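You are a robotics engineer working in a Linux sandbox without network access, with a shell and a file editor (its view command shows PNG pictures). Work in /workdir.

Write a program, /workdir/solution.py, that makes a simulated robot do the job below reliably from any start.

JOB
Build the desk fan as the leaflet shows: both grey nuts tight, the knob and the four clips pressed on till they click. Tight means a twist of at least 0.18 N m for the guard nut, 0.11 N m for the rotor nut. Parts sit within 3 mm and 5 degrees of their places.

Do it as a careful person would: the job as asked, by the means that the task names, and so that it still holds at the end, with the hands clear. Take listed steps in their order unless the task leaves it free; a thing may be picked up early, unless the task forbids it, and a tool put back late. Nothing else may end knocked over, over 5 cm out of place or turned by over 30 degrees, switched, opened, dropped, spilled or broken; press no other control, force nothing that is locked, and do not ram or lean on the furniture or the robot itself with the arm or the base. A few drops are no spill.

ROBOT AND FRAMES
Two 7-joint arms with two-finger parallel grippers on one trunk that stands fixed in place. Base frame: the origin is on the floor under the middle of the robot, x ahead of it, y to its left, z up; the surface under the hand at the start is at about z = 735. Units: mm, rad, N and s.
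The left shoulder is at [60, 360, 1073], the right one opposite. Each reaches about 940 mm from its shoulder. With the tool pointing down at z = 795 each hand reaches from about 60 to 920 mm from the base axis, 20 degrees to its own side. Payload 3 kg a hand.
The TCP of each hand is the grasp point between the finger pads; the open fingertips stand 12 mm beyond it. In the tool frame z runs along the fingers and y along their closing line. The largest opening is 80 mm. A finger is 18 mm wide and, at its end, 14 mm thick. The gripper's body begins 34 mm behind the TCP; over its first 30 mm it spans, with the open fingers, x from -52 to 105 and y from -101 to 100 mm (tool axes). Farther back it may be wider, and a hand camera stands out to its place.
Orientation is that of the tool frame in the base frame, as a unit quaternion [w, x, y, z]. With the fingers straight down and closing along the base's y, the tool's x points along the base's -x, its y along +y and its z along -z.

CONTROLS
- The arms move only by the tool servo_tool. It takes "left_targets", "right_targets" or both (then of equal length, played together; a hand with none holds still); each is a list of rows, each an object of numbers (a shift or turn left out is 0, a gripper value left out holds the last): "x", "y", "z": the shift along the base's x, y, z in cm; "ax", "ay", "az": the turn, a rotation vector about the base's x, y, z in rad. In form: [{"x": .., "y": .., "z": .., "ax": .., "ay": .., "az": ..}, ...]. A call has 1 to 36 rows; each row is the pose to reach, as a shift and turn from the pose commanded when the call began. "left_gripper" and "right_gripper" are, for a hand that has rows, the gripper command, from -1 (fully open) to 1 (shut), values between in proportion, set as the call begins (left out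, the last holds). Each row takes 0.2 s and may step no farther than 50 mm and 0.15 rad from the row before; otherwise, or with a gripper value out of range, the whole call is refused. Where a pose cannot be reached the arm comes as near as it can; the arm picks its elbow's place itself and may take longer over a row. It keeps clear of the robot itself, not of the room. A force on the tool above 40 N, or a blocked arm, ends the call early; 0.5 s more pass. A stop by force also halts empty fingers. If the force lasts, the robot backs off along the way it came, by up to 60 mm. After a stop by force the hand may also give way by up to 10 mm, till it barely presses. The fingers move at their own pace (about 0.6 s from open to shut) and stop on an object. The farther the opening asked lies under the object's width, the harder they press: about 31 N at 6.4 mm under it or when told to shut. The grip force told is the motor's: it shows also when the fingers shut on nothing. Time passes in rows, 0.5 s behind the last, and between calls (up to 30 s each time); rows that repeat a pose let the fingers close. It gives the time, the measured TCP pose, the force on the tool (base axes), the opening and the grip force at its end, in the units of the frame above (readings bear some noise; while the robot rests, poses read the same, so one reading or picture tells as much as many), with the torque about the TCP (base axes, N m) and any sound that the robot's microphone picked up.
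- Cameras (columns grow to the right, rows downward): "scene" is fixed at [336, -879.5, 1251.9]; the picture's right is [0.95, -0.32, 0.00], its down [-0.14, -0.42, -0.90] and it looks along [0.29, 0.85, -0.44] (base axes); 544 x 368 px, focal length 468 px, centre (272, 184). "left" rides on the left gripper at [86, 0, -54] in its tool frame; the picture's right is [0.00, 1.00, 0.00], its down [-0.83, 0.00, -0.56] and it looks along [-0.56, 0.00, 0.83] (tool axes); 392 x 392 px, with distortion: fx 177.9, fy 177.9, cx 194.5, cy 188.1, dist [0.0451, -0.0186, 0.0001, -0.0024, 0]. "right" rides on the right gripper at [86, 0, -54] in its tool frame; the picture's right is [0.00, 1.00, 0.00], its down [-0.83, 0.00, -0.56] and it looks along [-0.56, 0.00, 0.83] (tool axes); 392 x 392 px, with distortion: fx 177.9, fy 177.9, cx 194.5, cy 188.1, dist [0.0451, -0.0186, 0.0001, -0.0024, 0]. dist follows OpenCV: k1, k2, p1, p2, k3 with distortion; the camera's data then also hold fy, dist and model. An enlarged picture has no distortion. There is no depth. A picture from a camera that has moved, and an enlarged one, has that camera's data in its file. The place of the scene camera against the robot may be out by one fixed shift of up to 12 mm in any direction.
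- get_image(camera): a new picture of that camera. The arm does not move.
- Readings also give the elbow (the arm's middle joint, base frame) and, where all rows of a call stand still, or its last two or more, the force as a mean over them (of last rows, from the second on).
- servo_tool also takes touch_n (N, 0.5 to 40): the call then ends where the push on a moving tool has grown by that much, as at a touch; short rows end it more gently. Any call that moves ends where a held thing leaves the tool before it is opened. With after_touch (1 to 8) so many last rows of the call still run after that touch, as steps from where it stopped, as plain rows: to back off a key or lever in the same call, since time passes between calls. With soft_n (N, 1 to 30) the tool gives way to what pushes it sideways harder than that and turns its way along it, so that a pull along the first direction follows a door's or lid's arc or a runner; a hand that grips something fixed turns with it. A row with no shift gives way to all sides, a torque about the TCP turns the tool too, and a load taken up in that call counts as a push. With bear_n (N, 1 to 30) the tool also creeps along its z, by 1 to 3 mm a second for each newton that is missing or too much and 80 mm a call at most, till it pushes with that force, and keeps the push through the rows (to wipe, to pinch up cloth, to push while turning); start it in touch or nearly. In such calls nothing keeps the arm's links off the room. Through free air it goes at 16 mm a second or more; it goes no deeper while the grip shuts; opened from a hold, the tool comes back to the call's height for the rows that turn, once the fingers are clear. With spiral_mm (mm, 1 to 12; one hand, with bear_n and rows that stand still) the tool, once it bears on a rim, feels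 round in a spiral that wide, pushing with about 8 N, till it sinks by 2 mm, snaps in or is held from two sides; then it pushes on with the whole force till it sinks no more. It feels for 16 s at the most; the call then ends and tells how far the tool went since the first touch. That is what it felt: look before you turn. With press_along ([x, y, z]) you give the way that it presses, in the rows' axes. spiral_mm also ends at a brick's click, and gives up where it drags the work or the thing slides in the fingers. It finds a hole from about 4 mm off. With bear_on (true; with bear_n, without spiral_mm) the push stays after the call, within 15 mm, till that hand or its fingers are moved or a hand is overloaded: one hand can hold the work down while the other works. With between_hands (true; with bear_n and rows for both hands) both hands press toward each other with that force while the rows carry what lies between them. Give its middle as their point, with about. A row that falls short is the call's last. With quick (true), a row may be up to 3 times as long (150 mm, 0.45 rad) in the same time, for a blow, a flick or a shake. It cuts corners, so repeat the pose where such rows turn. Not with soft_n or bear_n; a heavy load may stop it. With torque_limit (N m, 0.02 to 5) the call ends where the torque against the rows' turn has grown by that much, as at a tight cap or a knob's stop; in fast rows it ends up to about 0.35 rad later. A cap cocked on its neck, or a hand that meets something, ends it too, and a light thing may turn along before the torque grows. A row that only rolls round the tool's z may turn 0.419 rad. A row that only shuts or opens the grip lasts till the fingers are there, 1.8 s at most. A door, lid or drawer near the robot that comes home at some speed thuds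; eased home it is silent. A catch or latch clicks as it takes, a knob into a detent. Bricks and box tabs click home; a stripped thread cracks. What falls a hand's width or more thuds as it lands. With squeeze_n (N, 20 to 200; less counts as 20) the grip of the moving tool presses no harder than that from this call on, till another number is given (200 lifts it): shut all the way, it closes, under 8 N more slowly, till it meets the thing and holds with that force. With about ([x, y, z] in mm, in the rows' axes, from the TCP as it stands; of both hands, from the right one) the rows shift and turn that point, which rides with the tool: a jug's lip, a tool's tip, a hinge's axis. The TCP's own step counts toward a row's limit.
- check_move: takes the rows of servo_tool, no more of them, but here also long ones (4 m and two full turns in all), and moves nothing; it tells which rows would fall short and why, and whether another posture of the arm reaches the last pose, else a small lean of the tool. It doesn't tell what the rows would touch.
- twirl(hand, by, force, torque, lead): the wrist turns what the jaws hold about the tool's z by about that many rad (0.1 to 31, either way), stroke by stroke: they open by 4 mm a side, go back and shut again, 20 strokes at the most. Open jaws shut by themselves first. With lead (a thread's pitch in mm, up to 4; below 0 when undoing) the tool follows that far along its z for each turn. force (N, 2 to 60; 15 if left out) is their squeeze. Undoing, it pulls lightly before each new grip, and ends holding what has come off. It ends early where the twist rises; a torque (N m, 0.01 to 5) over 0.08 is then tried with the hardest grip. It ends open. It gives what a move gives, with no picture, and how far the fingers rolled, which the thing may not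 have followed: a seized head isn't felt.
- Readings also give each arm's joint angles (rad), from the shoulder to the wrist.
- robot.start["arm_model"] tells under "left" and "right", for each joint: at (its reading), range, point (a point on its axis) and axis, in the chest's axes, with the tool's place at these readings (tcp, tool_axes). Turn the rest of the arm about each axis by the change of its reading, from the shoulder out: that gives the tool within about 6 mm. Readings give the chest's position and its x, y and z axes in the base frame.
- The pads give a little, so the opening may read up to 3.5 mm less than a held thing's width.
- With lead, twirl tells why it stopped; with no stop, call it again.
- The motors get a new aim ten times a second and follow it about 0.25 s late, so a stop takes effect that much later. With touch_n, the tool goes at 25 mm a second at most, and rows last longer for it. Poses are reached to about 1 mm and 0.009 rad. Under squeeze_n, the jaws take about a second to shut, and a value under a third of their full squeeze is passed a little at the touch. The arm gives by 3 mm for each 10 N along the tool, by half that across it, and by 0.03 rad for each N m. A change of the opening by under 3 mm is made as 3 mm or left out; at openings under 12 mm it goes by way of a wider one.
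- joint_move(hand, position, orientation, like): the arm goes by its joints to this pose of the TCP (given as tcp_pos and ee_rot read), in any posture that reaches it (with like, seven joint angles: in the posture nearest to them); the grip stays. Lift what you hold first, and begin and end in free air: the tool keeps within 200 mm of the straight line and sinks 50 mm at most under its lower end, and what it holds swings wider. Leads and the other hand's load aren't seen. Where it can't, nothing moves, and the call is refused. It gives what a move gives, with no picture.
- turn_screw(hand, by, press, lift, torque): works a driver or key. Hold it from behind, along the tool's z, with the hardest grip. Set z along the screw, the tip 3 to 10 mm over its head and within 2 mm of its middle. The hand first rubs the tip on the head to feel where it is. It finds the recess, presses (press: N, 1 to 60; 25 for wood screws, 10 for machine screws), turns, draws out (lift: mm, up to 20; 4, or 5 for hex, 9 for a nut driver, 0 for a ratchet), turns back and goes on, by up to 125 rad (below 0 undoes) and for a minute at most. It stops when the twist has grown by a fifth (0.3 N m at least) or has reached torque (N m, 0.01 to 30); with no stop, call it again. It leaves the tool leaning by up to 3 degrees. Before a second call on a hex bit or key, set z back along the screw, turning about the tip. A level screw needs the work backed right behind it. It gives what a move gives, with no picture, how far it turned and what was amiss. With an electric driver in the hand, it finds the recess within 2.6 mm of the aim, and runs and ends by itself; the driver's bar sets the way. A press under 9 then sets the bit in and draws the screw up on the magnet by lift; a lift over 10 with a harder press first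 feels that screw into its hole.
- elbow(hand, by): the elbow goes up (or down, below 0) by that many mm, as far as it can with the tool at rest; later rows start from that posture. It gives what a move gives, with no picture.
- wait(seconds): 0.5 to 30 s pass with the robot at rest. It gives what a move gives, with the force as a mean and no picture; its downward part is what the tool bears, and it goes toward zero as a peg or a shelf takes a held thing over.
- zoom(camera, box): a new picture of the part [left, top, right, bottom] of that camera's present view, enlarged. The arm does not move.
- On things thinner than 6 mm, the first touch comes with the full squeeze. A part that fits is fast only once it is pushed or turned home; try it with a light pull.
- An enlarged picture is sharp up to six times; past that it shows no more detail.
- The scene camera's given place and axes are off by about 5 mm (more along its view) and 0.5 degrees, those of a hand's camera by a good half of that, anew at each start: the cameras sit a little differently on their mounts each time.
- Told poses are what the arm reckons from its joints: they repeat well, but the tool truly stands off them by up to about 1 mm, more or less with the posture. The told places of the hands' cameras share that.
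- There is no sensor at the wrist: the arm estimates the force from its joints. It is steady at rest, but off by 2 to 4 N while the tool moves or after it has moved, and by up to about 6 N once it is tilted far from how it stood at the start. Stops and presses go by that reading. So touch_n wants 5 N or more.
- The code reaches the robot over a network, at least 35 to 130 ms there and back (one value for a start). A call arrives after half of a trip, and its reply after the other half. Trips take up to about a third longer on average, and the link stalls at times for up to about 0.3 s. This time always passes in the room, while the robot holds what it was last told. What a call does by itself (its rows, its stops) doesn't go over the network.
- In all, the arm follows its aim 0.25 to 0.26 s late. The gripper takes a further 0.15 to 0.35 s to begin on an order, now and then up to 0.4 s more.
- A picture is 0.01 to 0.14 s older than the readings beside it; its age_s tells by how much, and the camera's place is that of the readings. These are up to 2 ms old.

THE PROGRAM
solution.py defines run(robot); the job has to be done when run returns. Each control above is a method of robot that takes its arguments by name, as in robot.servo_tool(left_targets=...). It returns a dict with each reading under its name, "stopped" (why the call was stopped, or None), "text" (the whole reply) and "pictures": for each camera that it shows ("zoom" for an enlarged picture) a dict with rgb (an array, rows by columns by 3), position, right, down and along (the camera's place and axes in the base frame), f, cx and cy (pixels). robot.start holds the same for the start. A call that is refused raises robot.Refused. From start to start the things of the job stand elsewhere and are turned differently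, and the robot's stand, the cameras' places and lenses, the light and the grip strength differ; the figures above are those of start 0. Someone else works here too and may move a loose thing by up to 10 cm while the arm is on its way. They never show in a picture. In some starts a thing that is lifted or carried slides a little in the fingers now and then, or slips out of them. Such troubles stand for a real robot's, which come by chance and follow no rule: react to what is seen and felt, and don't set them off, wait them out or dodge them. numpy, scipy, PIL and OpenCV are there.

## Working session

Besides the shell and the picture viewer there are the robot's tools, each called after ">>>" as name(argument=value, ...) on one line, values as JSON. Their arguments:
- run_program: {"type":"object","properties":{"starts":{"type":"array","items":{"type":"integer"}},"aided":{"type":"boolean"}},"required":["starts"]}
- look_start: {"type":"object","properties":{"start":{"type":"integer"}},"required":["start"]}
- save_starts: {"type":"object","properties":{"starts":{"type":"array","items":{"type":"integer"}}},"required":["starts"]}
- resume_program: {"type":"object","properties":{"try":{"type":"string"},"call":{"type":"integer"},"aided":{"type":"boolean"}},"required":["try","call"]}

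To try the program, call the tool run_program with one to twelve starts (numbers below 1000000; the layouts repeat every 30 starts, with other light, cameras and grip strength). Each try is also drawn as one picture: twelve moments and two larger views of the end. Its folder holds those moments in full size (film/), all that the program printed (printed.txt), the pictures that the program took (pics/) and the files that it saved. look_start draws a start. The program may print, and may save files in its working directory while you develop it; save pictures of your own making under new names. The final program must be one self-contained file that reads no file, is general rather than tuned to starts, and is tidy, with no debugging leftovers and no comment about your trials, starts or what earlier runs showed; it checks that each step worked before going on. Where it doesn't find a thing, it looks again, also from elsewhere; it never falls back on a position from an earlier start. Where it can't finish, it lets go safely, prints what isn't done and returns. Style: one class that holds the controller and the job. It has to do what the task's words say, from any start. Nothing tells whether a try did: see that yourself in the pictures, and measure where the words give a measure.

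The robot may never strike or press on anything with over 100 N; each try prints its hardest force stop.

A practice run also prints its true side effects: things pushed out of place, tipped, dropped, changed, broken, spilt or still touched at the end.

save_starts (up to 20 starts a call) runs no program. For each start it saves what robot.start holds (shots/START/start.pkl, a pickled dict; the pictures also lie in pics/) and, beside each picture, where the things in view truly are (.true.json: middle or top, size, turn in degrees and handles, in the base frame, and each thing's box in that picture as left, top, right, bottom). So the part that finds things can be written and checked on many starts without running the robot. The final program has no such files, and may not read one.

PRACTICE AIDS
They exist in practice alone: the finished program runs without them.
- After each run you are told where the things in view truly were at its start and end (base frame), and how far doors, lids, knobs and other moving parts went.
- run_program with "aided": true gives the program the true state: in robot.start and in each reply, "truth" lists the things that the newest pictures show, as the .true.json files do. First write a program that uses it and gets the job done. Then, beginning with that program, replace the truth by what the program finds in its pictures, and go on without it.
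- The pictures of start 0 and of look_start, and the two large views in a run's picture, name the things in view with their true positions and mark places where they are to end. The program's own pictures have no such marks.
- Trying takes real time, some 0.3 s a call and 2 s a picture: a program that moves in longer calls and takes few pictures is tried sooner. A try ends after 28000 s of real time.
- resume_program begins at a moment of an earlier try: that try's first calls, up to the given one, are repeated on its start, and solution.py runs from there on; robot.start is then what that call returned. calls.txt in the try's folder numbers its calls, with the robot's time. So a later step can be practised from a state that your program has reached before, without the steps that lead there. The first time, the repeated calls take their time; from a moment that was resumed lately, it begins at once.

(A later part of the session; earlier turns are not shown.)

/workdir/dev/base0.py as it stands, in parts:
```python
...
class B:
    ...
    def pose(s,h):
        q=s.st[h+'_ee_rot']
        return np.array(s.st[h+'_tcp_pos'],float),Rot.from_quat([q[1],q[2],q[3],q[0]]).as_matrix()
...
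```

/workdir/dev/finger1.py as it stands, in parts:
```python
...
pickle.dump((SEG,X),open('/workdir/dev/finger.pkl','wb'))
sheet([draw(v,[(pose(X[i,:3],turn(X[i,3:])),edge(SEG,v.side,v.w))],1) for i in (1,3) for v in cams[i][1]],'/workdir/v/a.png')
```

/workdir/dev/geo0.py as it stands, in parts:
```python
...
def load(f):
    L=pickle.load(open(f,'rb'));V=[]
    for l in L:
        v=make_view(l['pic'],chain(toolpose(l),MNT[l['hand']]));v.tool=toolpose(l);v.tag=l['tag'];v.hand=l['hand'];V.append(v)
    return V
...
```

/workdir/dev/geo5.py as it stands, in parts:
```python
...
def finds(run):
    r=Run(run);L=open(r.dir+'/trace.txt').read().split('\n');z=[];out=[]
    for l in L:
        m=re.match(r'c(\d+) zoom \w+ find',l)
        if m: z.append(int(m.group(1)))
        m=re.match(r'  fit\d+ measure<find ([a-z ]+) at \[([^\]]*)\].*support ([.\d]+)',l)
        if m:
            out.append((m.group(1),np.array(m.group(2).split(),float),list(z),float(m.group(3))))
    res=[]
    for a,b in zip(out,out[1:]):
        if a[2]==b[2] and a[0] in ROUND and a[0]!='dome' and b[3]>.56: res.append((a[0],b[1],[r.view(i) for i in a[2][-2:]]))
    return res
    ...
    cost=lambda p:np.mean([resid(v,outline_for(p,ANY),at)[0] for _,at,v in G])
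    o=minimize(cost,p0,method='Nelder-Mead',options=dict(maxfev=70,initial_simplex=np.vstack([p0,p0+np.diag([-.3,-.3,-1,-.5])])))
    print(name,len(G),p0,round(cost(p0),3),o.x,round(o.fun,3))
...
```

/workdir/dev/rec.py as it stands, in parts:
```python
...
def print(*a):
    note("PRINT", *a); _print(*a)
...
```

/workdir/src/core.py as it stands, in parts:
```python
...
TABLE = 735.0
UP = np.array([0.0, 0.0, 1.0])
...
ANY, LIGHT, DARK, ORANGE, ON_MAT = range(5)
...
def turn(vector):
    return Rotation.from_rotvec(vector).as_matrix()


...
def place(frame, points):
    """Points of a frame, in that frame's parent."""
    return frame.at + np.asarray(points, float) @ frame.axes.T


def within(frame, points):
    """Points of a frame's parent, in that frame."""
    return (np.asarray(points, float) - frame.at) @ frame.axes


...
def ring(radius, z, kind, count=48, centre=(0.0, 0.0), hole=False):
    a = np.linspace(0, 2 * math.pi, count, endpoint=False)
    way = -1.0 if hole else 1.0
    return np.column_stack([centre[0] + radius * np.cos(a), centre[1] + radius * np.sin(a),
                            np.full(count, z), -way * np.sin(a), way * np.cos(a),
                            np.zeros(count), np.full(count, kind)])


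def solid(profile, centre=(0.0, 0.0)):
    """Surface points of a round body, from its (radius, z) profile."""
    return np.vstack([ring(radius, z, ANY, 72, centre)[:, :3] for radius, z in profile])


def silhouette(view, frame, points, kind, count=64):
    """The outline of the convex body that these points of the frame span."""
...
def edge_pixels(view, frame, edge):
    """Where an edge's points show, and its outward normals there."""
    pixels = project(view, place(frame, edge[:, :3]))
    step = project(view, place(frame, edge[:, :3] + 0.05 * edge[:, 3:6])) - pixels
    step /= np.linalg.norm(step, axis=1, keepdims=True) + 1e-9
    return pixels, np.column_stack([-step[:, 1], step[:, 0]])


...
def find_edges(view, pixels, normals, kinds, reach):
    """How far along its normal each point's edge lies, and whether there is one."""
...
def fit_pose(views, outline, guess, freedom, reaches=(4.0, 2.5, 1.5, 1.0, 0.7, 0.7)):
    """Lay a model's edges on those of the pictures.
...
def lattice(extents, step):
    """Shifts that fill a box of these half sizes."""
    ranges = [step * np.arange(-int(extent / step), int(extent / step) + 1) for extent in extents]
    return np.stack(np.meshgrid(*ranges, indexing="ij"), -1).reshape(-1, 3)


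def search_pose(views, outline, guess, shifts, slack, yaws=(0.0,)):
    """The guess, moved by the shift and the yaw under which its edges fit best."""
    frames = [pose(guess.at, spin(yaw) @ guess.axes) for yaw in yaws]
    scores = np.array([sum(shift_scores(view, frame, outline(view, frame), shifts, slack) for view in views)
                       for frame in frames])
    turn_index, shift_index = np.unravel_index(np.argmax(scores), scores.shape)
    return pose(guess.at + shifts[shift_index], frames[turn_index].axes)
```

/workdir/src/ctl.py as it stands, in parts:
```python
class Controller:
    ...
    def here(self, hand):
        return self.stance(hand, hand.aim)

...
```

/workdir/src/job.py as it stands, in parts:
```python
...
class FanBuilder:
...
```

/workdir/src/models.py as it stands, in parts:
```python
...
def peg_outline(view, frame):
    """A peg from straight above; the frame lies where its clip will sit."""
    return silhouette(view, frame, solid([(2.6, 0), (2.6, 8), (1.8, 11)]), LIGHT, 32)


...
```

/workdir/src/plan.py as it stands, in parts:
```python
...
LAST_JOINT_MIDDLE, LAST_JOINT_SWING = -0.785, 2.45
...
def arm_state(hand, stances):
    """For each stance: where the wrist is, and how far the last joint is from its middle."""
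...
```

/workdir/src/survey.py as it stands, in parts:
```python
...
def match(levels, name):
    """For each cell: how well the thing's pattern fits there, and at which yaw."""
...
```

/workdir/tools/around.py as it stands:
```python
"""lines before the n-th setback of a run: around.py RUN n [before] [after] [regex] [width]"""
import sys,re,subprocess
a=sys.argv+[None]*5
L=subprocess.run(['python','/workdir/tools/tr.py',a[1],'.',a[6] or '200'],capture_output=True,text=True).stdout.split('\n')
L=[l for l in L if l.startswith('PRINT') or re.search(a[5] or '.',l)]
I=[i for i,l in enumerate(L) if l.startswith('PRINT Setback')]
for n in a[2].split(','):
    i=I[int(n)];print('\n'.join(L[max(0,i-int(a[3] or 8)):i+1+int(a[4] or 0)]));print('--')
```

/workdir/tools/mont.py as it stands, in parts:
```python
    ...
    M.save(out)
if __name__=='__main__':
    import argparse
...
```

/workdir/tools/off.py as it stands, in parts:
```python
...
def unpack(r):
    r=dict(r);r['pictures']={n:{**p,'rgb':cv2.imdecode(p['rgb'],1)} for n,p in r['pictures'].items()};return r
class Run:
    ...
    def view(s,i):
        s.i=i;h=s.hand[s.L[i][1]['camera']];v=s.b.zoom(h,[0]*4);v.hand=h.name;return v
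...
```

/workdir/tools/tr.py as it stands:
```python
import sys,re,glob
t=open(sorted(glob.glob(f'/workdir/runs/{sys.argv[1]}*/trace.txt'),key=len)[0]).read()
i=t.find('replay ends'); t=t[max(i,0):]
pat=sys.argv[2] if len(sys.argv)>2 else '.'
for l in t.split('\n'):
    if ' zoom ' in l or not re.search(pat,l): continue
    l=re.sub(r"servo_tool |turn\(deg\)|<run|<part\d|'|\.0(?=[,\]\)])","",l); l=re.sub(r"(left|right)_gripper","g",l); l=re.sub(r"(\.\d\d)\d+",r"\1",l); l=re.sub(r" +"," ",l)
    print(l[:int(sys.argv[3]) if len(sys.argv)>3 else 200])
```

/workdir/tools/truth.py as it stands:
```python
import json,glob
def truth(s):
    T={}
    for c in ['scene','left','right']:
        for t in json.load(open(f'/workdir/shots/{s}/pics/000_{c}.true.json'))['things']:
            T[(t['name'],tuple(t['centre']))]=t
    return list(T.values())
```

View /workdir/runs/033_start7/film.png

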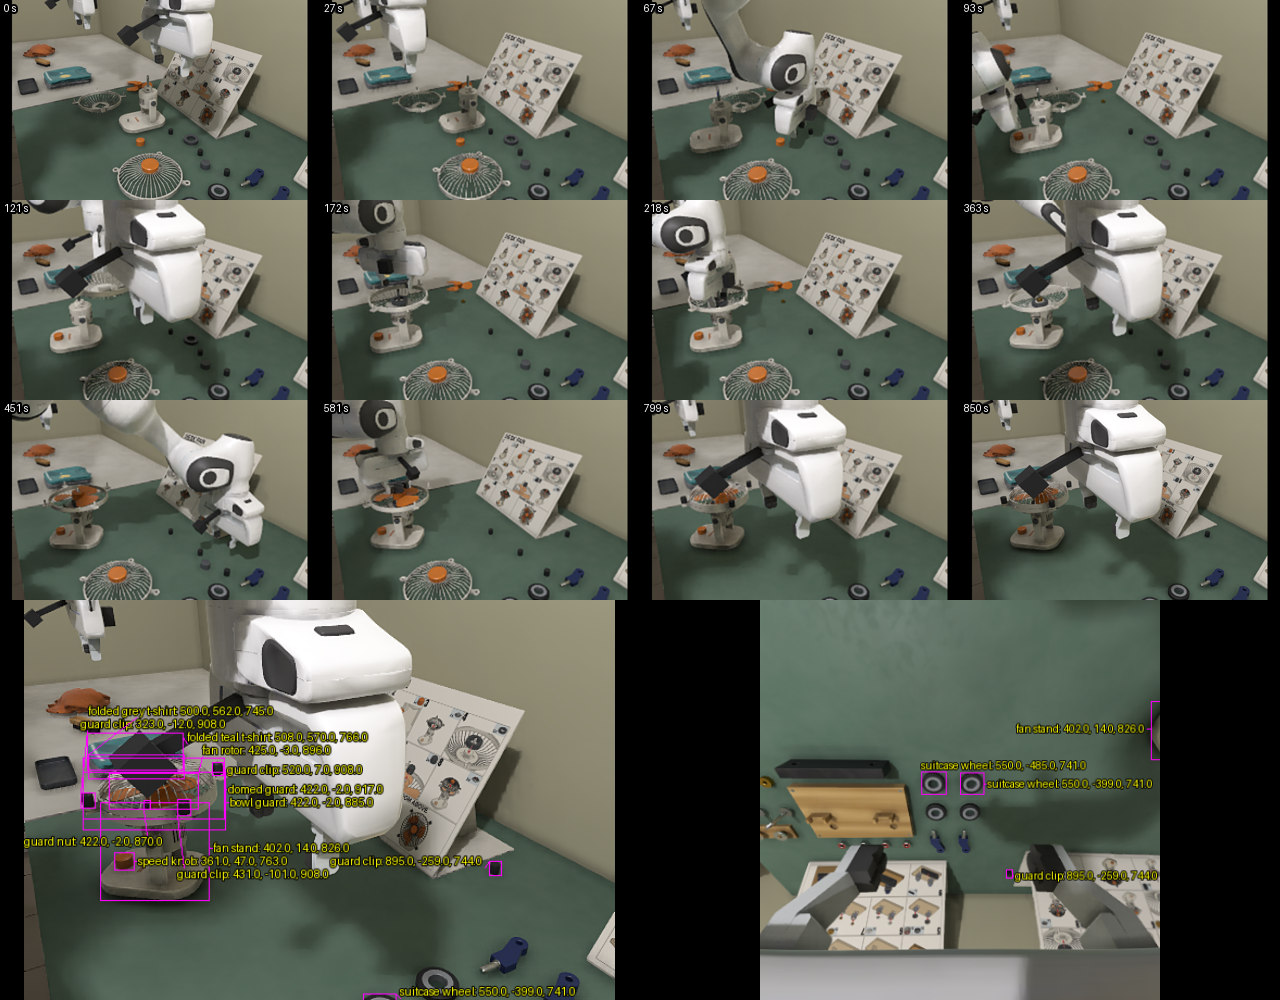

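```bash
cd /workdir && python - <<'E'
exec(open('/workdir/tools/off.py').read())
for run in ('033_start10','032_start10'):
    L=pickle.load(open(f'/workdir/runs/{run}/replies.pkl','rb'))
    b=FanBuilder(SimpleNamespace(start=unpack(L[0][2])))
    am=L[0][2]['arm_model']
    def fk(h,q):
        m=am[h.name];P=np.array(m['point'],float)+[0,0,1073];A=np.array(m['axis'],float)
        for j in range(7):
            R=turn(A[j]/np.linalg.norm(A[j])*(q[j]-m['at'][j]))
            P[j+1:]=P[j]+(P[j+1:]-P[j])@R.T;A[j+1:]=A[j+1:]@R.T
        return P,A
    for h in b.hands:
        out=[];last=-99
        for n,k,r in L:
            if h.name+'_elbow' not in r or r['t']-last<(45 if run[2]=='3' else 60): continue
            b.now.update(r)
            if not k.get(h.name+'_targets'): continue
            last=r['t'];q=r[h.name+'_joint angles'];P,A=fk(h,q)
            W,roll=arm_state(h,b.here(h)[None]);ax=P[4]-h.shoulder;ax/=np.linalg.norm(ax)
            e=np.array(r[h.name+'_elbow'])-h.shoulder;e-=ax*(e@ax);u=UP-ax*ax[2]
            sw=math.atan2(np.cross(u,e)@ax,u@e)
            out.append(f"t{r['t']:.0f} sw{sw:.2f} dW{np.linalg.norm(W[0]-P[4]):.0f} dr{roll[0]+LAST_JOINT_MIDDLE-q[6]:.2f} q1 {q[0]:.1f} q5 {q[4]:.1f}")
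        print(run,h.name,' | '.join(out))
E
python - <<'E'
import sys; sys.path.insert(0,'/workdir/tools')
from truth import truth
import numpy as np,math
own=('fan','guard','knob','nut','spacer');R=[];H={}
for s in range(30):
    T=truth(s)
    for t in T:
        if not any(w in t['name'] for w in own): H[t['name']]=max(H.get(t['name'],0),t['foot_top_z'][1]-735);continue
        for o in T:
            if any(w in o['name'] for w in own): continue
            a=math.radians(o['yaw']);d=np.array(t['centre'][:2])-o['centre'][:2];d=np.array([d[0]*math.cos(a)+d[1]*math.sin(a),-d[0]*math.sin(a)+d[1]*math.cos(a)])
            R.append((round(np.linalg.norm(np.maximum(np.abs(d)-np.array(o['size'][:2])/2,0))-t['size'][0]/2),s,t['name'],o['name']))
print(sorted(R)[:12]);print(H)
E
```

```text
033_start10 left t2 sw0.01 dW1 dr0.01 q1 0.1 q5 0.0 | t112 sw-0.11 dW100 dr-1.25 q1 0.0 q5 -1.5 | t158 sw-0.41 dW41 dr-0.47 q1 0.3 q5 -0.7 | t399 sw-0.20 dW12 dr-0.14 q1 -0.2 q5 -0.2 | t447 sw-0.03 dW1 dr-0.01 q1 0.4 q5 -0.0 | t827 sw-0.04 dW4 dr-0.04 q1 0.1 q5 -0.1
033_start10 right t9 sw-0.04 dW3 dr0.04 q1 0.2 q5 0.1 | t56 sw0.23 dW17 dr-0.19 q1 0.4 q5 -0.3 | t102 sw-0.01 dW35 dr-0.47 q1 1.0 q5 -0.6 | t175 sw0.08 dW5 dr-0.06 q1 0.6 q5 -0.1 | t224 sw0.10 dW7 dr-0.07 q1 0.5 q5 -0.1 | t270 sw-0.21 dW16 dr0.18 q1 1.2 q5 0.3 | t318 sw-0.21 dW16 dr0.18 q1 1.2 q5 0.3 | t365 sw0.09 dW6 dr-0.07 q1 0.7 q5 -0.1 | t488 sw-0.17 dW19 dr0.23 q1 0.6 q5 0.3 | t535 sw-0.16 dW12 dr0.13 q1 1.2 q5 0.2 | t584 sw-0.14 dW11 dr0.12 q1 1.1 q5 0.2 | t629 sw0.00 dW1 dr-0.00 q1 0.8 q5 -0.0 | t675 sw-0.06 dW4 dr0.04 q1 1.0 q5 0.1 | t722 sw-0.14 dW11 dr0.13 q1 0.5 q5 0.2 | t768 sw0.04 dW3 dr-0.03 q1 0.6 q5 -0.0 | t814 sw0.16 dW8 dr-0.09 q1 0.6 q5 -0.2 | t860 sw0.27 dW15 dr-0.16 q1 0.7 q5 -0.3
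032_start10 left t2 sw0.01 dW1 dr0.01 q1 0.1 q5 0.0 | t109 sw0.20 dW13 dr0.15 q1 0.1 q5 0.2 | t172 sw0.25 dW17 dr0.20 q1 0.0 q5 0.2 | t233 sw0.33 dW22 dr0.26 q1 -0.1 q5 0.3 | t294 sw0.41 dW28 dr0.32 q1 -0.2 q5 0.4 | t355 sw-0.50 dW21 dr-0.24 q1 -0.3 q5 -0.5 | t461 sw0.87 dW53 dr0.61 q1 -0.6 q5 0.7
032_start10 right t9 sw-0.04 dW3 dr0.04 q1 0.2 q5 0.1 | t70 sw0.26 dW29 dr-0.35 q1 0.1 q5 -0.6 | t136 sw-0.05 dW6 dr0.07 q1 0.7 q5 0.1 | t196 sw-1.30 dW54 dr0.62 q1 1.4 q5 1.4 | t260 sw-1.07 dW67 dr0.78 q1 1.8 q5 1.3 | t321 sw-1.31 dW63 dr0.69 q1 1.6 q5 1.4 | t382 sw-0.82 dW85 dr1.04 q1 1.5 q5 1.7 | t443 sw-1.38 dW76 dr0.89 q1 2.4 q5 1.6 | t504 sw-1.58 dW75 dr0.88 q1 2.3 q5 1.6
[(25, 7, 'domed guard', 'suitcase wheel'), (32, 27, 'guard clip', 'castor leg'), (34, 18, 'domed guard', 'suitcase wheel'), (35, 7, 'guard clip', 'suitcase wheel'), (38, 24, 'guard clip', 'suitcase wheel'), (42, 18, 'domed guard', 'suitcase wheel'), (45, 1, 'domed guard', 'suitcase wheel'), (46, 22, 'guard clip', 'suitcase wheel'), (47, 26, 'domed guard', 'suitcase wheel'), (48, 26, 'domed guard', 'suitcase wheel'), (51, 1, 'domed guard', 'suitcase wheel'), (51, 5, 'domed guard', 'suitcase wheel')]
{'suitcase wheel': 12.0, 'folded teal t-shirt': 43.0, 'folded grey t-shirt': 22.0, 'castor leg': 13.0, 'brush tray': 18.0}
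```

```bash
cd /workdir && python tools/around.py 033_start10 0,1,2 9 1 "." 190 | cut -c1-190; echo; python tools/around.py 033_start4 0,1 7 0 "." 170
```

```text
c109 t=139.8 l n=14 {touch_n: 8} put_on<fit<<module> | [492.1, 207.5, 915.2] F [-1.1, 1.8, 0.7] M [-0.06, -0.13, 0.02] w 2.0 29.1 | 
 TRUE bowl guard [492 124 902] yaw 169 tilt 0 rel [ -0.35 -83.19 15.03]
 fit024 see_held<see_held bowl at [491.64 124.28 877.44] moved [ 0.05 -0.01 -0.02] [0.07 0.04 0.05] support 0.81
 HELD bowl [ -0.1 -82.34 40.02] model [ -0.04 -82.33 40. ] tilt 0.1
c112 t=141.5 l n=4 {touch_n: 8} lower_onto<lower_onto<put_on | [493, 207.2, 904] F [-0.1, 1.2, -0.2] M [0.05, 0.11, 0.03] w 2.0 28.7 | 
c113 t=142.5 l n=2 lower_onto<lower_onto<put_on | [492.8, 207.3, 903.8] F [-0.3, 1.1, 0.5] M [0.1, 0.11, 0.07] w 2.0 29.3 | 
c114 t=144.5 l n=7 {touch_n: 7} lower_onto<lower_onto<put_on | [491.9, 207.3, 898.1] F [1.8, 2.4, 2.9] M [-0.2, 0.12, 0.13] w 2.0 28.6 | 
 TRUE bowl guard [493 124 890] yaw 169 tilt 3 rel [ -0.47 -83.13 9.76]
 fit025 see_held<see_held bowl at [493.07 124.18 860.57] moved [ 0.54 -0.17 0.51] [ 0. -0.25 0.11] support 0.33
PRINT Setback at 144 s: the bowl sits badly in the fingers.
c117 t=146.2 l n=4 lift<let_go<<module> | [491.7, 206.9, 927.7] F [-0.3, 1.1, 0.5] M [0.01, -0.03, -0.18] w 1.7 28.6 | 
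--
c524 t=850.5 r n=6 {g: 1.0} grip<take<put_on | [689.1, -393.9, 751.2] F [-0.4, 1.6, 1.7] M [-0.12, -0.15, 0.17] w 15.0 29.1 | 
 fit126 see_held<see_held clip at [ 687.75 -394.01 735.04] moved [-1.42 -0.33 -0. ] [-0.34 0.65 0. ] support 0.83
 HELD clip [ 1.33 -0.33 16.1 ] model [-0.09 0. 16.1 ] tilt 0.7
c526 t=851.8 r n=3 lift<grip<take | [689, -393.9, 776.2] F [-1.4, -0.2, 1.5] M [0.09, -0.22, -0.05] w 15.0 28.9 | 
 TRUE guard clip [ 690 -394 769] yaw -131 tilt 0 rel [-0.97 -0.11 7.2 ]
 fit127 see_held<see_held clip at [ 687.81 -394.32 760.26] moved [-1.39 -0.36 -0. ] [-0.47 0.79 0. ] support 0.78
 HELD clip [ 1.29 -0.36 16.1 ] model [-0.09 0. 16.1 ] tilt 0.9
c528 t=856.4 r n=18 bring_near<put_on<fit | [563.6, -62.9, 934.4] F [-0.2, 1.3, -0.3] M [-0.07, -0.08, 0.01] w 15.0 29.2 | 
c529 t=860.0 r n=19 travel<measure_post<put_on | [413.2, 254.9, 983.1] F [-0.5, 0.1, -0.6] M [0.01, -0.13, 0.11] w 15.0 29.0 | right hand out of reach, approached as far as the arm can: row 
PRINT Setback at 860 s: a pose was out of reach.
c530 t=860.8 r n=4 lift<let_go<<module> | [413.1, 255, 984.5] F [-0.9, -1.2, 0] M [0.1, -0.2, 0.01] w 15.0 29.3 | right hand out of reach, approached as far as the arm can: row 1 (row 1: the
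--
 fit127 see_held<see_held clip at [ 687.81 -394.32 760.26] moved [-1.39 -0.36 -0. ] [-0.47 0.79 0. ] support 0.78
 HELD clip [ 1.29 -0.36 16.1 ] model [-0.09 0. 16.1 ] tilt 0.9
c528 t=856.4 r n=18 bring_near<put_on<fit | [563.6, -62.9, 934.4] F [-0.2, 1.3, -0.3] M [-0.07, -0.08, 0.01] w 15.0 29.2 | 
c529 t=860.0 r n=19 travel<measure_post<put_on | [413.2, 254.9, 983.1] F [-0.5, 0.1, -0.6] M [0.01, -0.13, 0.11] w 15.0 29.0 | right hand out of reach, approached as far as the arm can: row 
PRINT Setback at 860 s: a pose was out of reach.
c530 t=860.8 r n=4 lift<let_go<<module> | [413.1, 255, 984.5] F [-0.9, -1.2, 0] M [0.1, -0.2, 0.01] w 15.0 29.3 | right hand out of reach, approached as far as the arm can: row 1 (row 1: the
PRINT While putting a part down: a pose was out of reach.
c531 t=862.6 r n=4 {g: 0.22} let_go<<module><_run_code | [413.1, 255.1, 984.6] F [-0.6, -1.1, 0.3] M [0.11, -0.22, 0.02] w 30.9 0.0 | heard: thud
c532 t=863.4 r n=4 lift<let_go<<module> | [413, 255.1, 985.6] F [-0.7, -0.7, 0.9] M [0.15, -0.23, 0.04] w 30.9 0.0 | right hand out of reach, approached as far as the arm can: row 1 (row 1: 
PRINT Setback at 863 s: a pose was out of reach.
c533 t=865.2 r n=4 {g: -0.17} let_go<<module><_run_code | [412.9, 255.1, 985.6] F [-0.7, -0.8, 0.9] M [0.16, -0.23, 0.04] w 47.3 0.0 | 
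--

c158 t=233.6 r n=18 {g: 1.0} roll<tighten<fit | [421.6, -0.8, 884.5] F [2.6, -2.5, 0.2] M [-0.09, -0.09, -0.08] w 47.5 32.9 | 
c159 t=237.1 r n=11 {g: -0.57} roll<regrip_nut<tighten | [420.1, 1.1, 884.9] F [0.7, 1.3, -0.5] M [-0.05, 0.03, 0.08] w 62.5 0.0 | 
c160 t=238.1 r n=2 {touch_n: 12} regrip_nut<tighten<fit | [419.6, 0, 884.7] F [0.4, 2.2, 0.2] M [-0.16, 0.03, -0.03] w 62.5 0.1 | 
c161 t=279.7 twirl r n=0 {by: 12, force: 20, torque: 0.08, lead: 0.2} tighten<fit<<module> | [420.7, -1.3, 882.8] F [0.3, 1, -0.5] M [-0.12, -0.02, -0.02] w 73.6 0.0 | ST
c162 t=281.3 r n=4 {g: -0.57} roll<regrip_nut<tighten | [420.7, -1.1, 882.9] F [-0.1, 1.1, -1.2] M [-0.07, -0.13, 0.05] w 62.7 0.1 | 
c163 t=282.3 r n=2 {touch_n: 12} regrip_nut<tighten<fit | [420.4, 0.2, 885.9] F [-0.8, 0.4, -0.9] M [-0.06, -0.15, 0.06] w 62.7 0.0 | 
c164 t=283.7 r n=5 {g: 1.0} tighten<fit<<module> | [420.6, 0.5, 888] F [0.1, 0.5, 0.2] M [0.13, -0.02, 0.03] w 7.8 32.9 | STOP stopped in row 2 (right hand): the held thi
PRINT Setback at 284 s: the part slipped out of the fingers.
--
 HEIGHT spacer 0.26
==== STEP fit rotor t 436.0
c271 t=441.4 l n=21 {g: 1.0} travel<drag_rotor<take | [833.6, 208.5, 851.6] F [-1.2, 0.3, 2] M [-0.17, -0.14, 0.31] w 0.0 25.6 | 
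c272 t=442.9 l n=5 {g: 1.0} travel<drag_rotor<take | [855.9, 220.8, 817.8] F [1.1, -0.3, 1.5] M [0.03, 0.2, 0.09] w 0.0 25.7 | 
 fit052 measure<drag_rotor rotor at [870.47 218.33 734.67] moved [-0.53 -0.17 -0.33] [0. 0. 0.] support 0.70
c274 t=446.5 l n=14 {touch_n: 6} drag_rotor<take<put_on | [856.8, 220.4, 772] F [0.7, 1.7, -0.7] M [-0.13, -0.03, 0.17] w 0.0 25.6 | STOP stopped in row 14 (left hand): t
c275 t=451.4 l n=23 {bear_n: 6, press_along: [0, 0, -1]} drag_rotor<take<put_on | [733.3, 242.7, 752.6] F [1.9, -0.9, 4.1] M [0.09, 0.06, 0.26] w 0.0 25.7 | left hand out
PRINT Setback at 451 s: a pose was out of reach.
--
```

```bash
cd /workdir && for r in 033_start4 033_start21 033_start25 033_start9 033_start23 033_start1 033_start7 033_start18; do echo $r; grep -A5 " twirl " runs/$r/trace.txt | grep -E "^c[0-9]+ t=" | sed -E 's/.*\| \[([^]]*)\] F \[([^]]*)\].* w ([0-9.]+).*/\1 F \2 w\3/' | awk '{printf "%s Fz%s %s | ", $3,$7,$8} END{print ""}'; done; grep " twirl " runs/033_start4/trace.txt | cut -c150-600
```

```text
033_start4
882.8 Fz-0.5 w73.6 | 882.9 Fz-1.2 w62.7 | 885.9 Fz-0.9 w62.7 | 888.0 Fz0.2 w7.8 | 888.0 Fz-0.8 w23.8 | 884.9 Fz0.3 w72.6 | 884.9 Fz0.4 w62.5 | 885.0 Fz0.4 w62.5 | 885.0 Fz0.3 w47.4 | 884.9 Fz8.9 w47.4 | 884.9 Fz9.1 w47.4 | 922.5 Fz-0.9 w43.0 | 922.5 Fz-1.0 w43.0 | 923.5 Fz-0.9 w43.0 | 923.1 Fz-0.4 w26.8 | 923.1 Fz-0.3 w26.7 | 923.2 Fz4.0 w26.7 | 
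033_start21
884.3 Fz1.8 w72.8 | 884.3 Fz1.7 w62.7 | 885.4 Fz1.5 w62.7 | 885.4 Fz3.4 w47.5 | 884.6 Fz4.9 w47.5 | 883.4 Fz7.1 w47.7 | 922.6 Fz1.6 w42.5 | 922.8 Fz1.6 w42.5 | 923.9 Fz1.9 w42.5 | 922.9 Fz1.7 w27.1 | 922.8 Fz1.3 w27.1 | 922.8 Fz4.4 w27.1 | 
033_start25
884.3 Fz0.3 w73.3 | 884.3 Fz0.3 w63.4 | 885.1 Fz-0.8 w63.4 | 885.2 Fz0.3 w48.0 | 885.1 Fz8.9 w48.0 | 884.3 Fz7.0 w47.4 | 923.3 Fz0.3 w42.2 | 923.3 Fz0.3 w42.2 | 923.3 Fz-0.6 w42.2 | 923.6 Fz-1.2 w27.2 | 923.4 Fz2.9 w27.2 | 923.3 Fz3.4 w27.2 | 
033_start9
882.8 Fz0.0 w73.7 | 882.9 Fz1.2 w62.6 | 885.0 Fz-0.9 w62.6 | 885.0 Fz1.9 w48.0 | 884.8 Fz7.6 w48.0 | 883.2 Fz3.5 w48.0 | 922.8 Fz0.1 w42.5 | 922.8 Fz0.1 w42.5 | 923.1 Fz0.8 w42.5 | 923.2 Fz0.7 w27.1 | 923.1 Fz2.2 w27.1 | 923.1 Fz3.5 w27.1 | 
033_start23
884.0 Fz0.2 w73.5 | 884.0 Fz0.3 w62.6 | 885.4 Fz0.9 w62.6 | 884.6 Fz1.4 w47.6 | 884.5 Fz0.9 w47.6 | 884.2 Fz6.7 w47.6 | 922.3 Fz1.3 w41.6 | 922.3 Fz1.3 w41.6 | 923.8 Fz1.1 w41.6 | 923.8 Fz1.0 w26.6 | 923.8 Fz4.1 w26.6 | 923.8 Fz2.8 w26.6 | 
033_start1
884.9 Fz-1.8 w73.8 | 884.9 Fz-1.8 w63.0 | 884.9 Fz-1.5 w63.0 | 884.9 Fz-0.7 w48.6 | 884.8 Fz10.8 w48.6 | 884.7 Fz8.6 w48.6 | 923.2 Fz-0.8 w42.0 | 923.1 Fz-0.8 w42.0 | 923.2 Fz-1.2 w42.0 | 923.0 Fz-1.7 w26.9 | 923.0 Fz1.8 w26.9 | 923.0 Fz3.1 w26.9 | 
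033_start7
883.7 Fz-0.3 w74.0 | 883.6 Fz-0.3 w63.0 | 885.6 Fz0.8 w63.0 | 885.6 Fz0.9 w47.9 | 885.1 Fz7.6 w47.9 | 884.3 Fz5.6 w47.9 | 921.8 Fz-0.5 w41.8 | 921.8 Fz-0.4 w41.8 | 923.5 Fz-0.5 w41.8 | 923.5 Fz-0.4 w26.5 | 923.5 Fz1.2 w26.5 | 923.1 Fz3.4 w26.5 | 
033_start18
883.7 Fz0.1 w72.7 | 883.7 Fz0.7 w62.7 | 885.4 Fz0.6 w62.7 | 885.3 Fz0.6 w48.2 | 885.1 Fz9.2 w48.1 | 884.7 Fz7.8 w47.5 | 922.7 Fz2.6 w41.9 | 922.7 Fz2.5 w41.9 | 923.7 Fz1.8 w41.9 | 923.6 Fz1.8 w26.7 | 923.6 Fz4.5 w26.7 | 923.6 Fz1.6 w26.7 | 
, -0.02, -0.02] w 73.6 0.0 | STOP the twist at the wrist rose to the torque asked for | fingers rolled: 4.66 strokes: 6 stopped: the twist at the wrist rose to the torque asked for
 0.06, -0.04] w 72.6 0.1 | STOP the twist at the wrist rose to the torque asked for | fingers rolled: 0.035 strokes: 2 stopped: the twist at the wrist rose to the torque asked for
, -0.06, 0.2] w 43.0 0.1 | STOP the twist at the wrist rose to the torque asked for | fingers rolled: 3.944 strokes: 4 stopped: the twist at the wrist rose to the torque asked for
```

```bash
cd /workdir && cat tools/fits.py; grep -E "fit[0-9]+ .*clip" runs/033_start10/trace.txt | cut -c1-150 | tail -22; python tools/fits.py 033_start10 123,124,126,127,118,119,120,121 -c 4 -s .85
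```

```text
import sys,argparse,cv2,numpy as np,glob
a=argparse.ArgumentParser();a.add_argument('run');a.add_argument('idx');a.add_argument('-o',default='/workdir/v/b.png');a.add_argument('-c',type=int,default=4);a.add_argument('-s',type=float,default=1)
a=a.parse_args();d=sorted(glob.glob(f'/workdir/runs/{a.run}*'),key=len)[0];ims=[]
for i in eval('np.r_[%s]'%a.idx):
    im=cv2.imread(f'{d}/fit{i:03d}.jpg')
    if im is None: continue
    ims+=[cv2.resize(im[:,k:k+392],None,fx=a.s,fy=a.s,interpolation=cv2.INTER_AREA if a.s<1 else cv2.INTER_CUBIC) for k in range(0,im.shape[1],392)]
h=max(i.shape[0] for i in ims);w=max(i.shape[1] for i in ims);c=min(a.c,len(ims))
M=np.zeros((h*((len(ims)+c-1)//c),w*c,3),np.uint8)
for k,i in enumerate(ims): M[k//c*h:k//c*h+i.shape[0],k%c*w:k%c*w+i.shape[1]]=i
cv2.imwrite(a.o,M)
  fit106 see_held<see_held clip at [ 654.9  -178.23  735.27] moved [-1.38 -0.48 -0.  ] turn(deg) [-0.87 -0.22 -0.  ] support 0.82
  fit107 see_held<see_held clip at [ 654.08 -178.97  760.22] moved [-1.66 -0.7  -0.  ] turn(deg) [-1.34  0.46 -0.  ] support 0.82
  fit108 measure_post<put_on clip at [543.33  36.83 899.  ] moved [0.5  0.24 0.  ] turn(deg) [0. 0. 0.] support 0.72
  fit109 measure_post<put_on clip at [543.34  36.7  899.  ] moved [ 0.01 -0.13 -0.  ] turn(deg) [ 0. -0. -0.] support 0.50
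  fit110 see_held<see_held clip at [544.66  35.54 934.49] moved [ 0.85 -1.04 -0.  ] turn(deg) [ 0.64 -0.78 -0.  ] support 0.80
  fit111 height_on_fan<height_on_fan clip at [542.76  36.74 899.74] moved [-0.58  0.04 -0.26] turn(deg) [-0. -0. -0.] support 0.89
  fit112 height_on_fan<height_on_fan clip at [542.63  36.56 898.95] moved [-0.71 -0.14 -0.05] turn(deg) [ 0. -0.  0.] support 0.85
  fit113 measure<find clip at [ 695.97 -283.66  733.9 ] moved [-0.03 -0.16 -1.1 ] turn(deg) [ 0. -0. -0.] support 0.97
  fit114 measure<find clip at [ 697.37 -284.07  732.66] moved [ 1.4  -0.41 -2.34] turn(deg) [ 0. -0.  0.] support 1.00
  fit115 measure<find clip at [ 695.96 -283.82  734.1 ] moved [-0.01 -0.16 -0.9 ] turn(deg) [ 0. -0.  0.] support 0.86
  fit116 see_held<see_held clip at [ 694.69 -283.59  735.11] moved [-1.1  -0.27 -0.  ] turn(deg) [-0.92 -0.2  -0.  ] support 0.76
  fit117 see_held<see_held clip at [ 693.67 -283.64  759.8 ] moved [-1.82 -0.23 -0.01] turn(deg) [-0.34  0.85  0.  ] support 0.75
  fit118 measure_post<put_on clip at [579.22 172.09 899.  ] moved [ 0.58 -0.21  0.  ] turn(deg) [-0.  0. -0.] support 0.74
  fit119 measure_post<put_on clip at [579.32 172.1  899.  ] moved [ 0.1  0.  -0. ] turn(deg) [ 0.  0. -0.] support 0.56
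  fit120 see_held<see_held clip at [579.53 172.78 933.66] moved [ 0.52  0.79 -0.  ] turn(deg) [0.81 1.16 0.  ] support 0.83
  fit121 height_on_fan<height_on_fan clip at [578.7  173.16 900.22] moved [-0.62  1.06 -0.78] turn(deg) [-0. -0.  0.] support 0.73
  fit122 height_on_fan<height_on_fan clip at [578.86 172.39 899.2 ] moved [-0.46  0.29 -0.8 ] turn(deg) [-0. -0.  0.] support 0.95
  fit123 measure<find clip at [ 689.43 -393.34  733.92] moved [-0.07  0.16 -1.08] turn(deg) [ 0. -0. -0.] support 0.96
  fit124 measure<find clip at [ 690.31 -393.73  733.46] moved [ 0.88 -0.38 -1.54] turn(deg) [ 0. -0.  0.] support 0.96
  fit125 measure<find clip at [ 689.36 -393.53  734.39] moved [-0.08 -0.19 -0.61] turn(deg) [-0. -0. -0.] support 0.82
  fit126 see_held<see_held clip at [ 687.75 -394.01  735.04] moved [-1.42 -0.33 -0.  ] turn(deg) [-0.34  0.65  0.  ] support 0.83
  fit127 see_held<see_held clip at [ 687.81 -394.32  760.26] moved [-1.39 -0.36 -0.  ] turn(deg) [-0.47  0.79  0.  ] support 0.78
```

View /workdir/v/b.png

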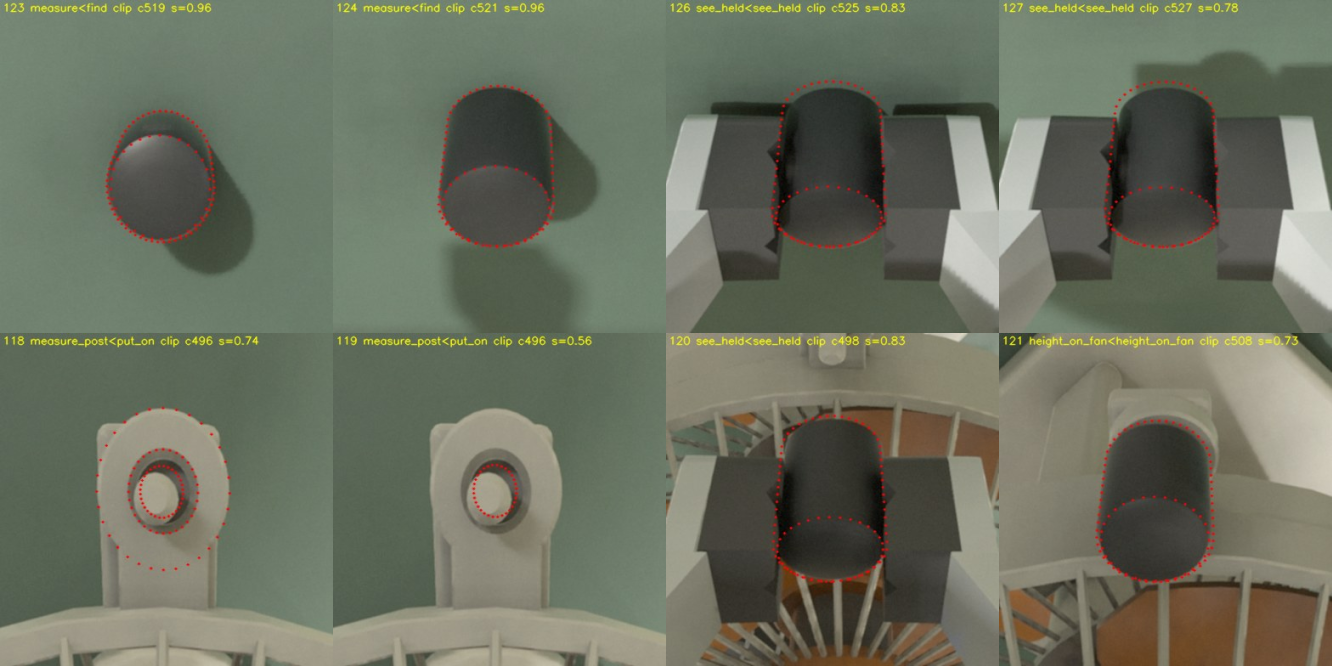

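```bash
cd /workdir && cat > dev/geo6.py <<'E'
exec(open('/workdir/tools/off.py').read())
import re
from scipy.optimize import minimize
r=Run('033_start10');L=open(r.dir+'/trace.txt').read().split('\n');z=[];G=[];P=[]
for k,l in enumerate(L):
    m=re.match(r'c(\d+) zoom',l)
    if m: z.append(int(m.group(1)))
    m=re.match(r'  fit\d+ see_held<see_held clip at \[([^\]]*)\]',l)
    if m and float(m.group(1).split()[2])<737: G.append((np.array(m.group(1).split(),float),[r.view(i) for i in z[-3:]]))
    m=re.match(r'  fit\d+ measure_post<put_on clip at \[([^\]]*)\]',l)
    if m: P.append((np.array(m.group(1).split(),float),r.view(z[-1])))
def outline_for(p):
    radius,face,sh,top,foot=p
    return lambda v,f:np.vstack([silhouette(v,f,solid([(radius-foot,0),(radius,abs(foot)),(radius,sh),(face,top)]),ANY),ring(face,top,ANY,32)])
def resid(views,o,at):
    f=fit_pose(views,o,pose([*at[:2],TABLE]),[3,3,.01,0,0,0],(2,1.2,.7,.5));m=[]
    for v in views:
        e=o(v,f);px,n=edge_pixels(v,f,e);per=v.f/np.median(within(v,place(f,e[:,:3]))[:,2])
        d,ok=find_edges(v,px,n,e[:,6].astype(int),int(1.2*per));m.append(np.where(ok,np.minimum(np.abs(d/per),.6),.6))
    return np.mean(np.concatenate(m)),f
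if __name__=='__main__':
    p0=np.array([7.9,7.4,17.3,17.8,.5])
    cost=lambda p:np.mean([resid(v,outline_for(p),at)[0] for at,v in G])
    o=minimize(cost,p0,method='Nelder-Mead',options=dict(maxfev=120,initial_simplex=np.vstack([p0,p0+np.diag([-.3,-.3,-1,-.5,.6])])))
    print(len(G),round(cost(p0),3),o.x,round(o.fun,3))
    for at,v in G:
        a=resid(v,outline_for(o.x),at)[1].at
        print(*[f"{(f:=resid([w],outline_for(o.x),a)[1]).at[:2]-a[:2]} {f.support:.2f}" for w in v])
    ims=[]
    for at,v in P[::2]:
        g=search_pose([v],peg_outline,pose(at),lattice((1.25,1.25,0),.25),.3);f=fit_pose([v],peg_outline,g,[.5,.5,0,0,0,0],(.5,.4,.4))
        print(f.at-at,f.support)
        im=v.rgb.copy()
        for p in edge_pixels(v,f,peg_outline(v,f))[0]: cv2.circle(im,tuple(np.round(p*16).astype(int)),12,(255,0,0),-1,cv2.LINE_AA,4)
        ims.append(cv2.resize(im[106:286,106:286],None,fx=2,fy=2))
    cv2.imwrite('/workdir/v/a.png',np.hstack(ims)[...,::-1])
E
time python dev/geo6.py
```

```text
4 0.226 [ 7.73  7.43 16.51 17.37 -0.14] 0.172
[-0.24  0.05] 0.99 [0.05 0.03] 0.99 [ 0.05 -0.14] 0.96
[0.09 0.05] 0.93 [-0.12 -0.09] 0.99 [0.14 0.44] 0.96
[0.04 0.09] 0.99 [-0.03 -0.09] 0.99 [-0.14  0.62] 0.94
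[-0.06  0.14] 0.97 [ 0.09 -0.11] 0.99 [-0.11 -0.03] 0.93
[ 0.03 -0.01  0.  ] 1.0
[-1.03  0.02  0.  ] 1.0
[-0.96  0.36  0.  ] 1.0
real	0m9.924s
user	0m9.942s
sys	0m0.172s
```

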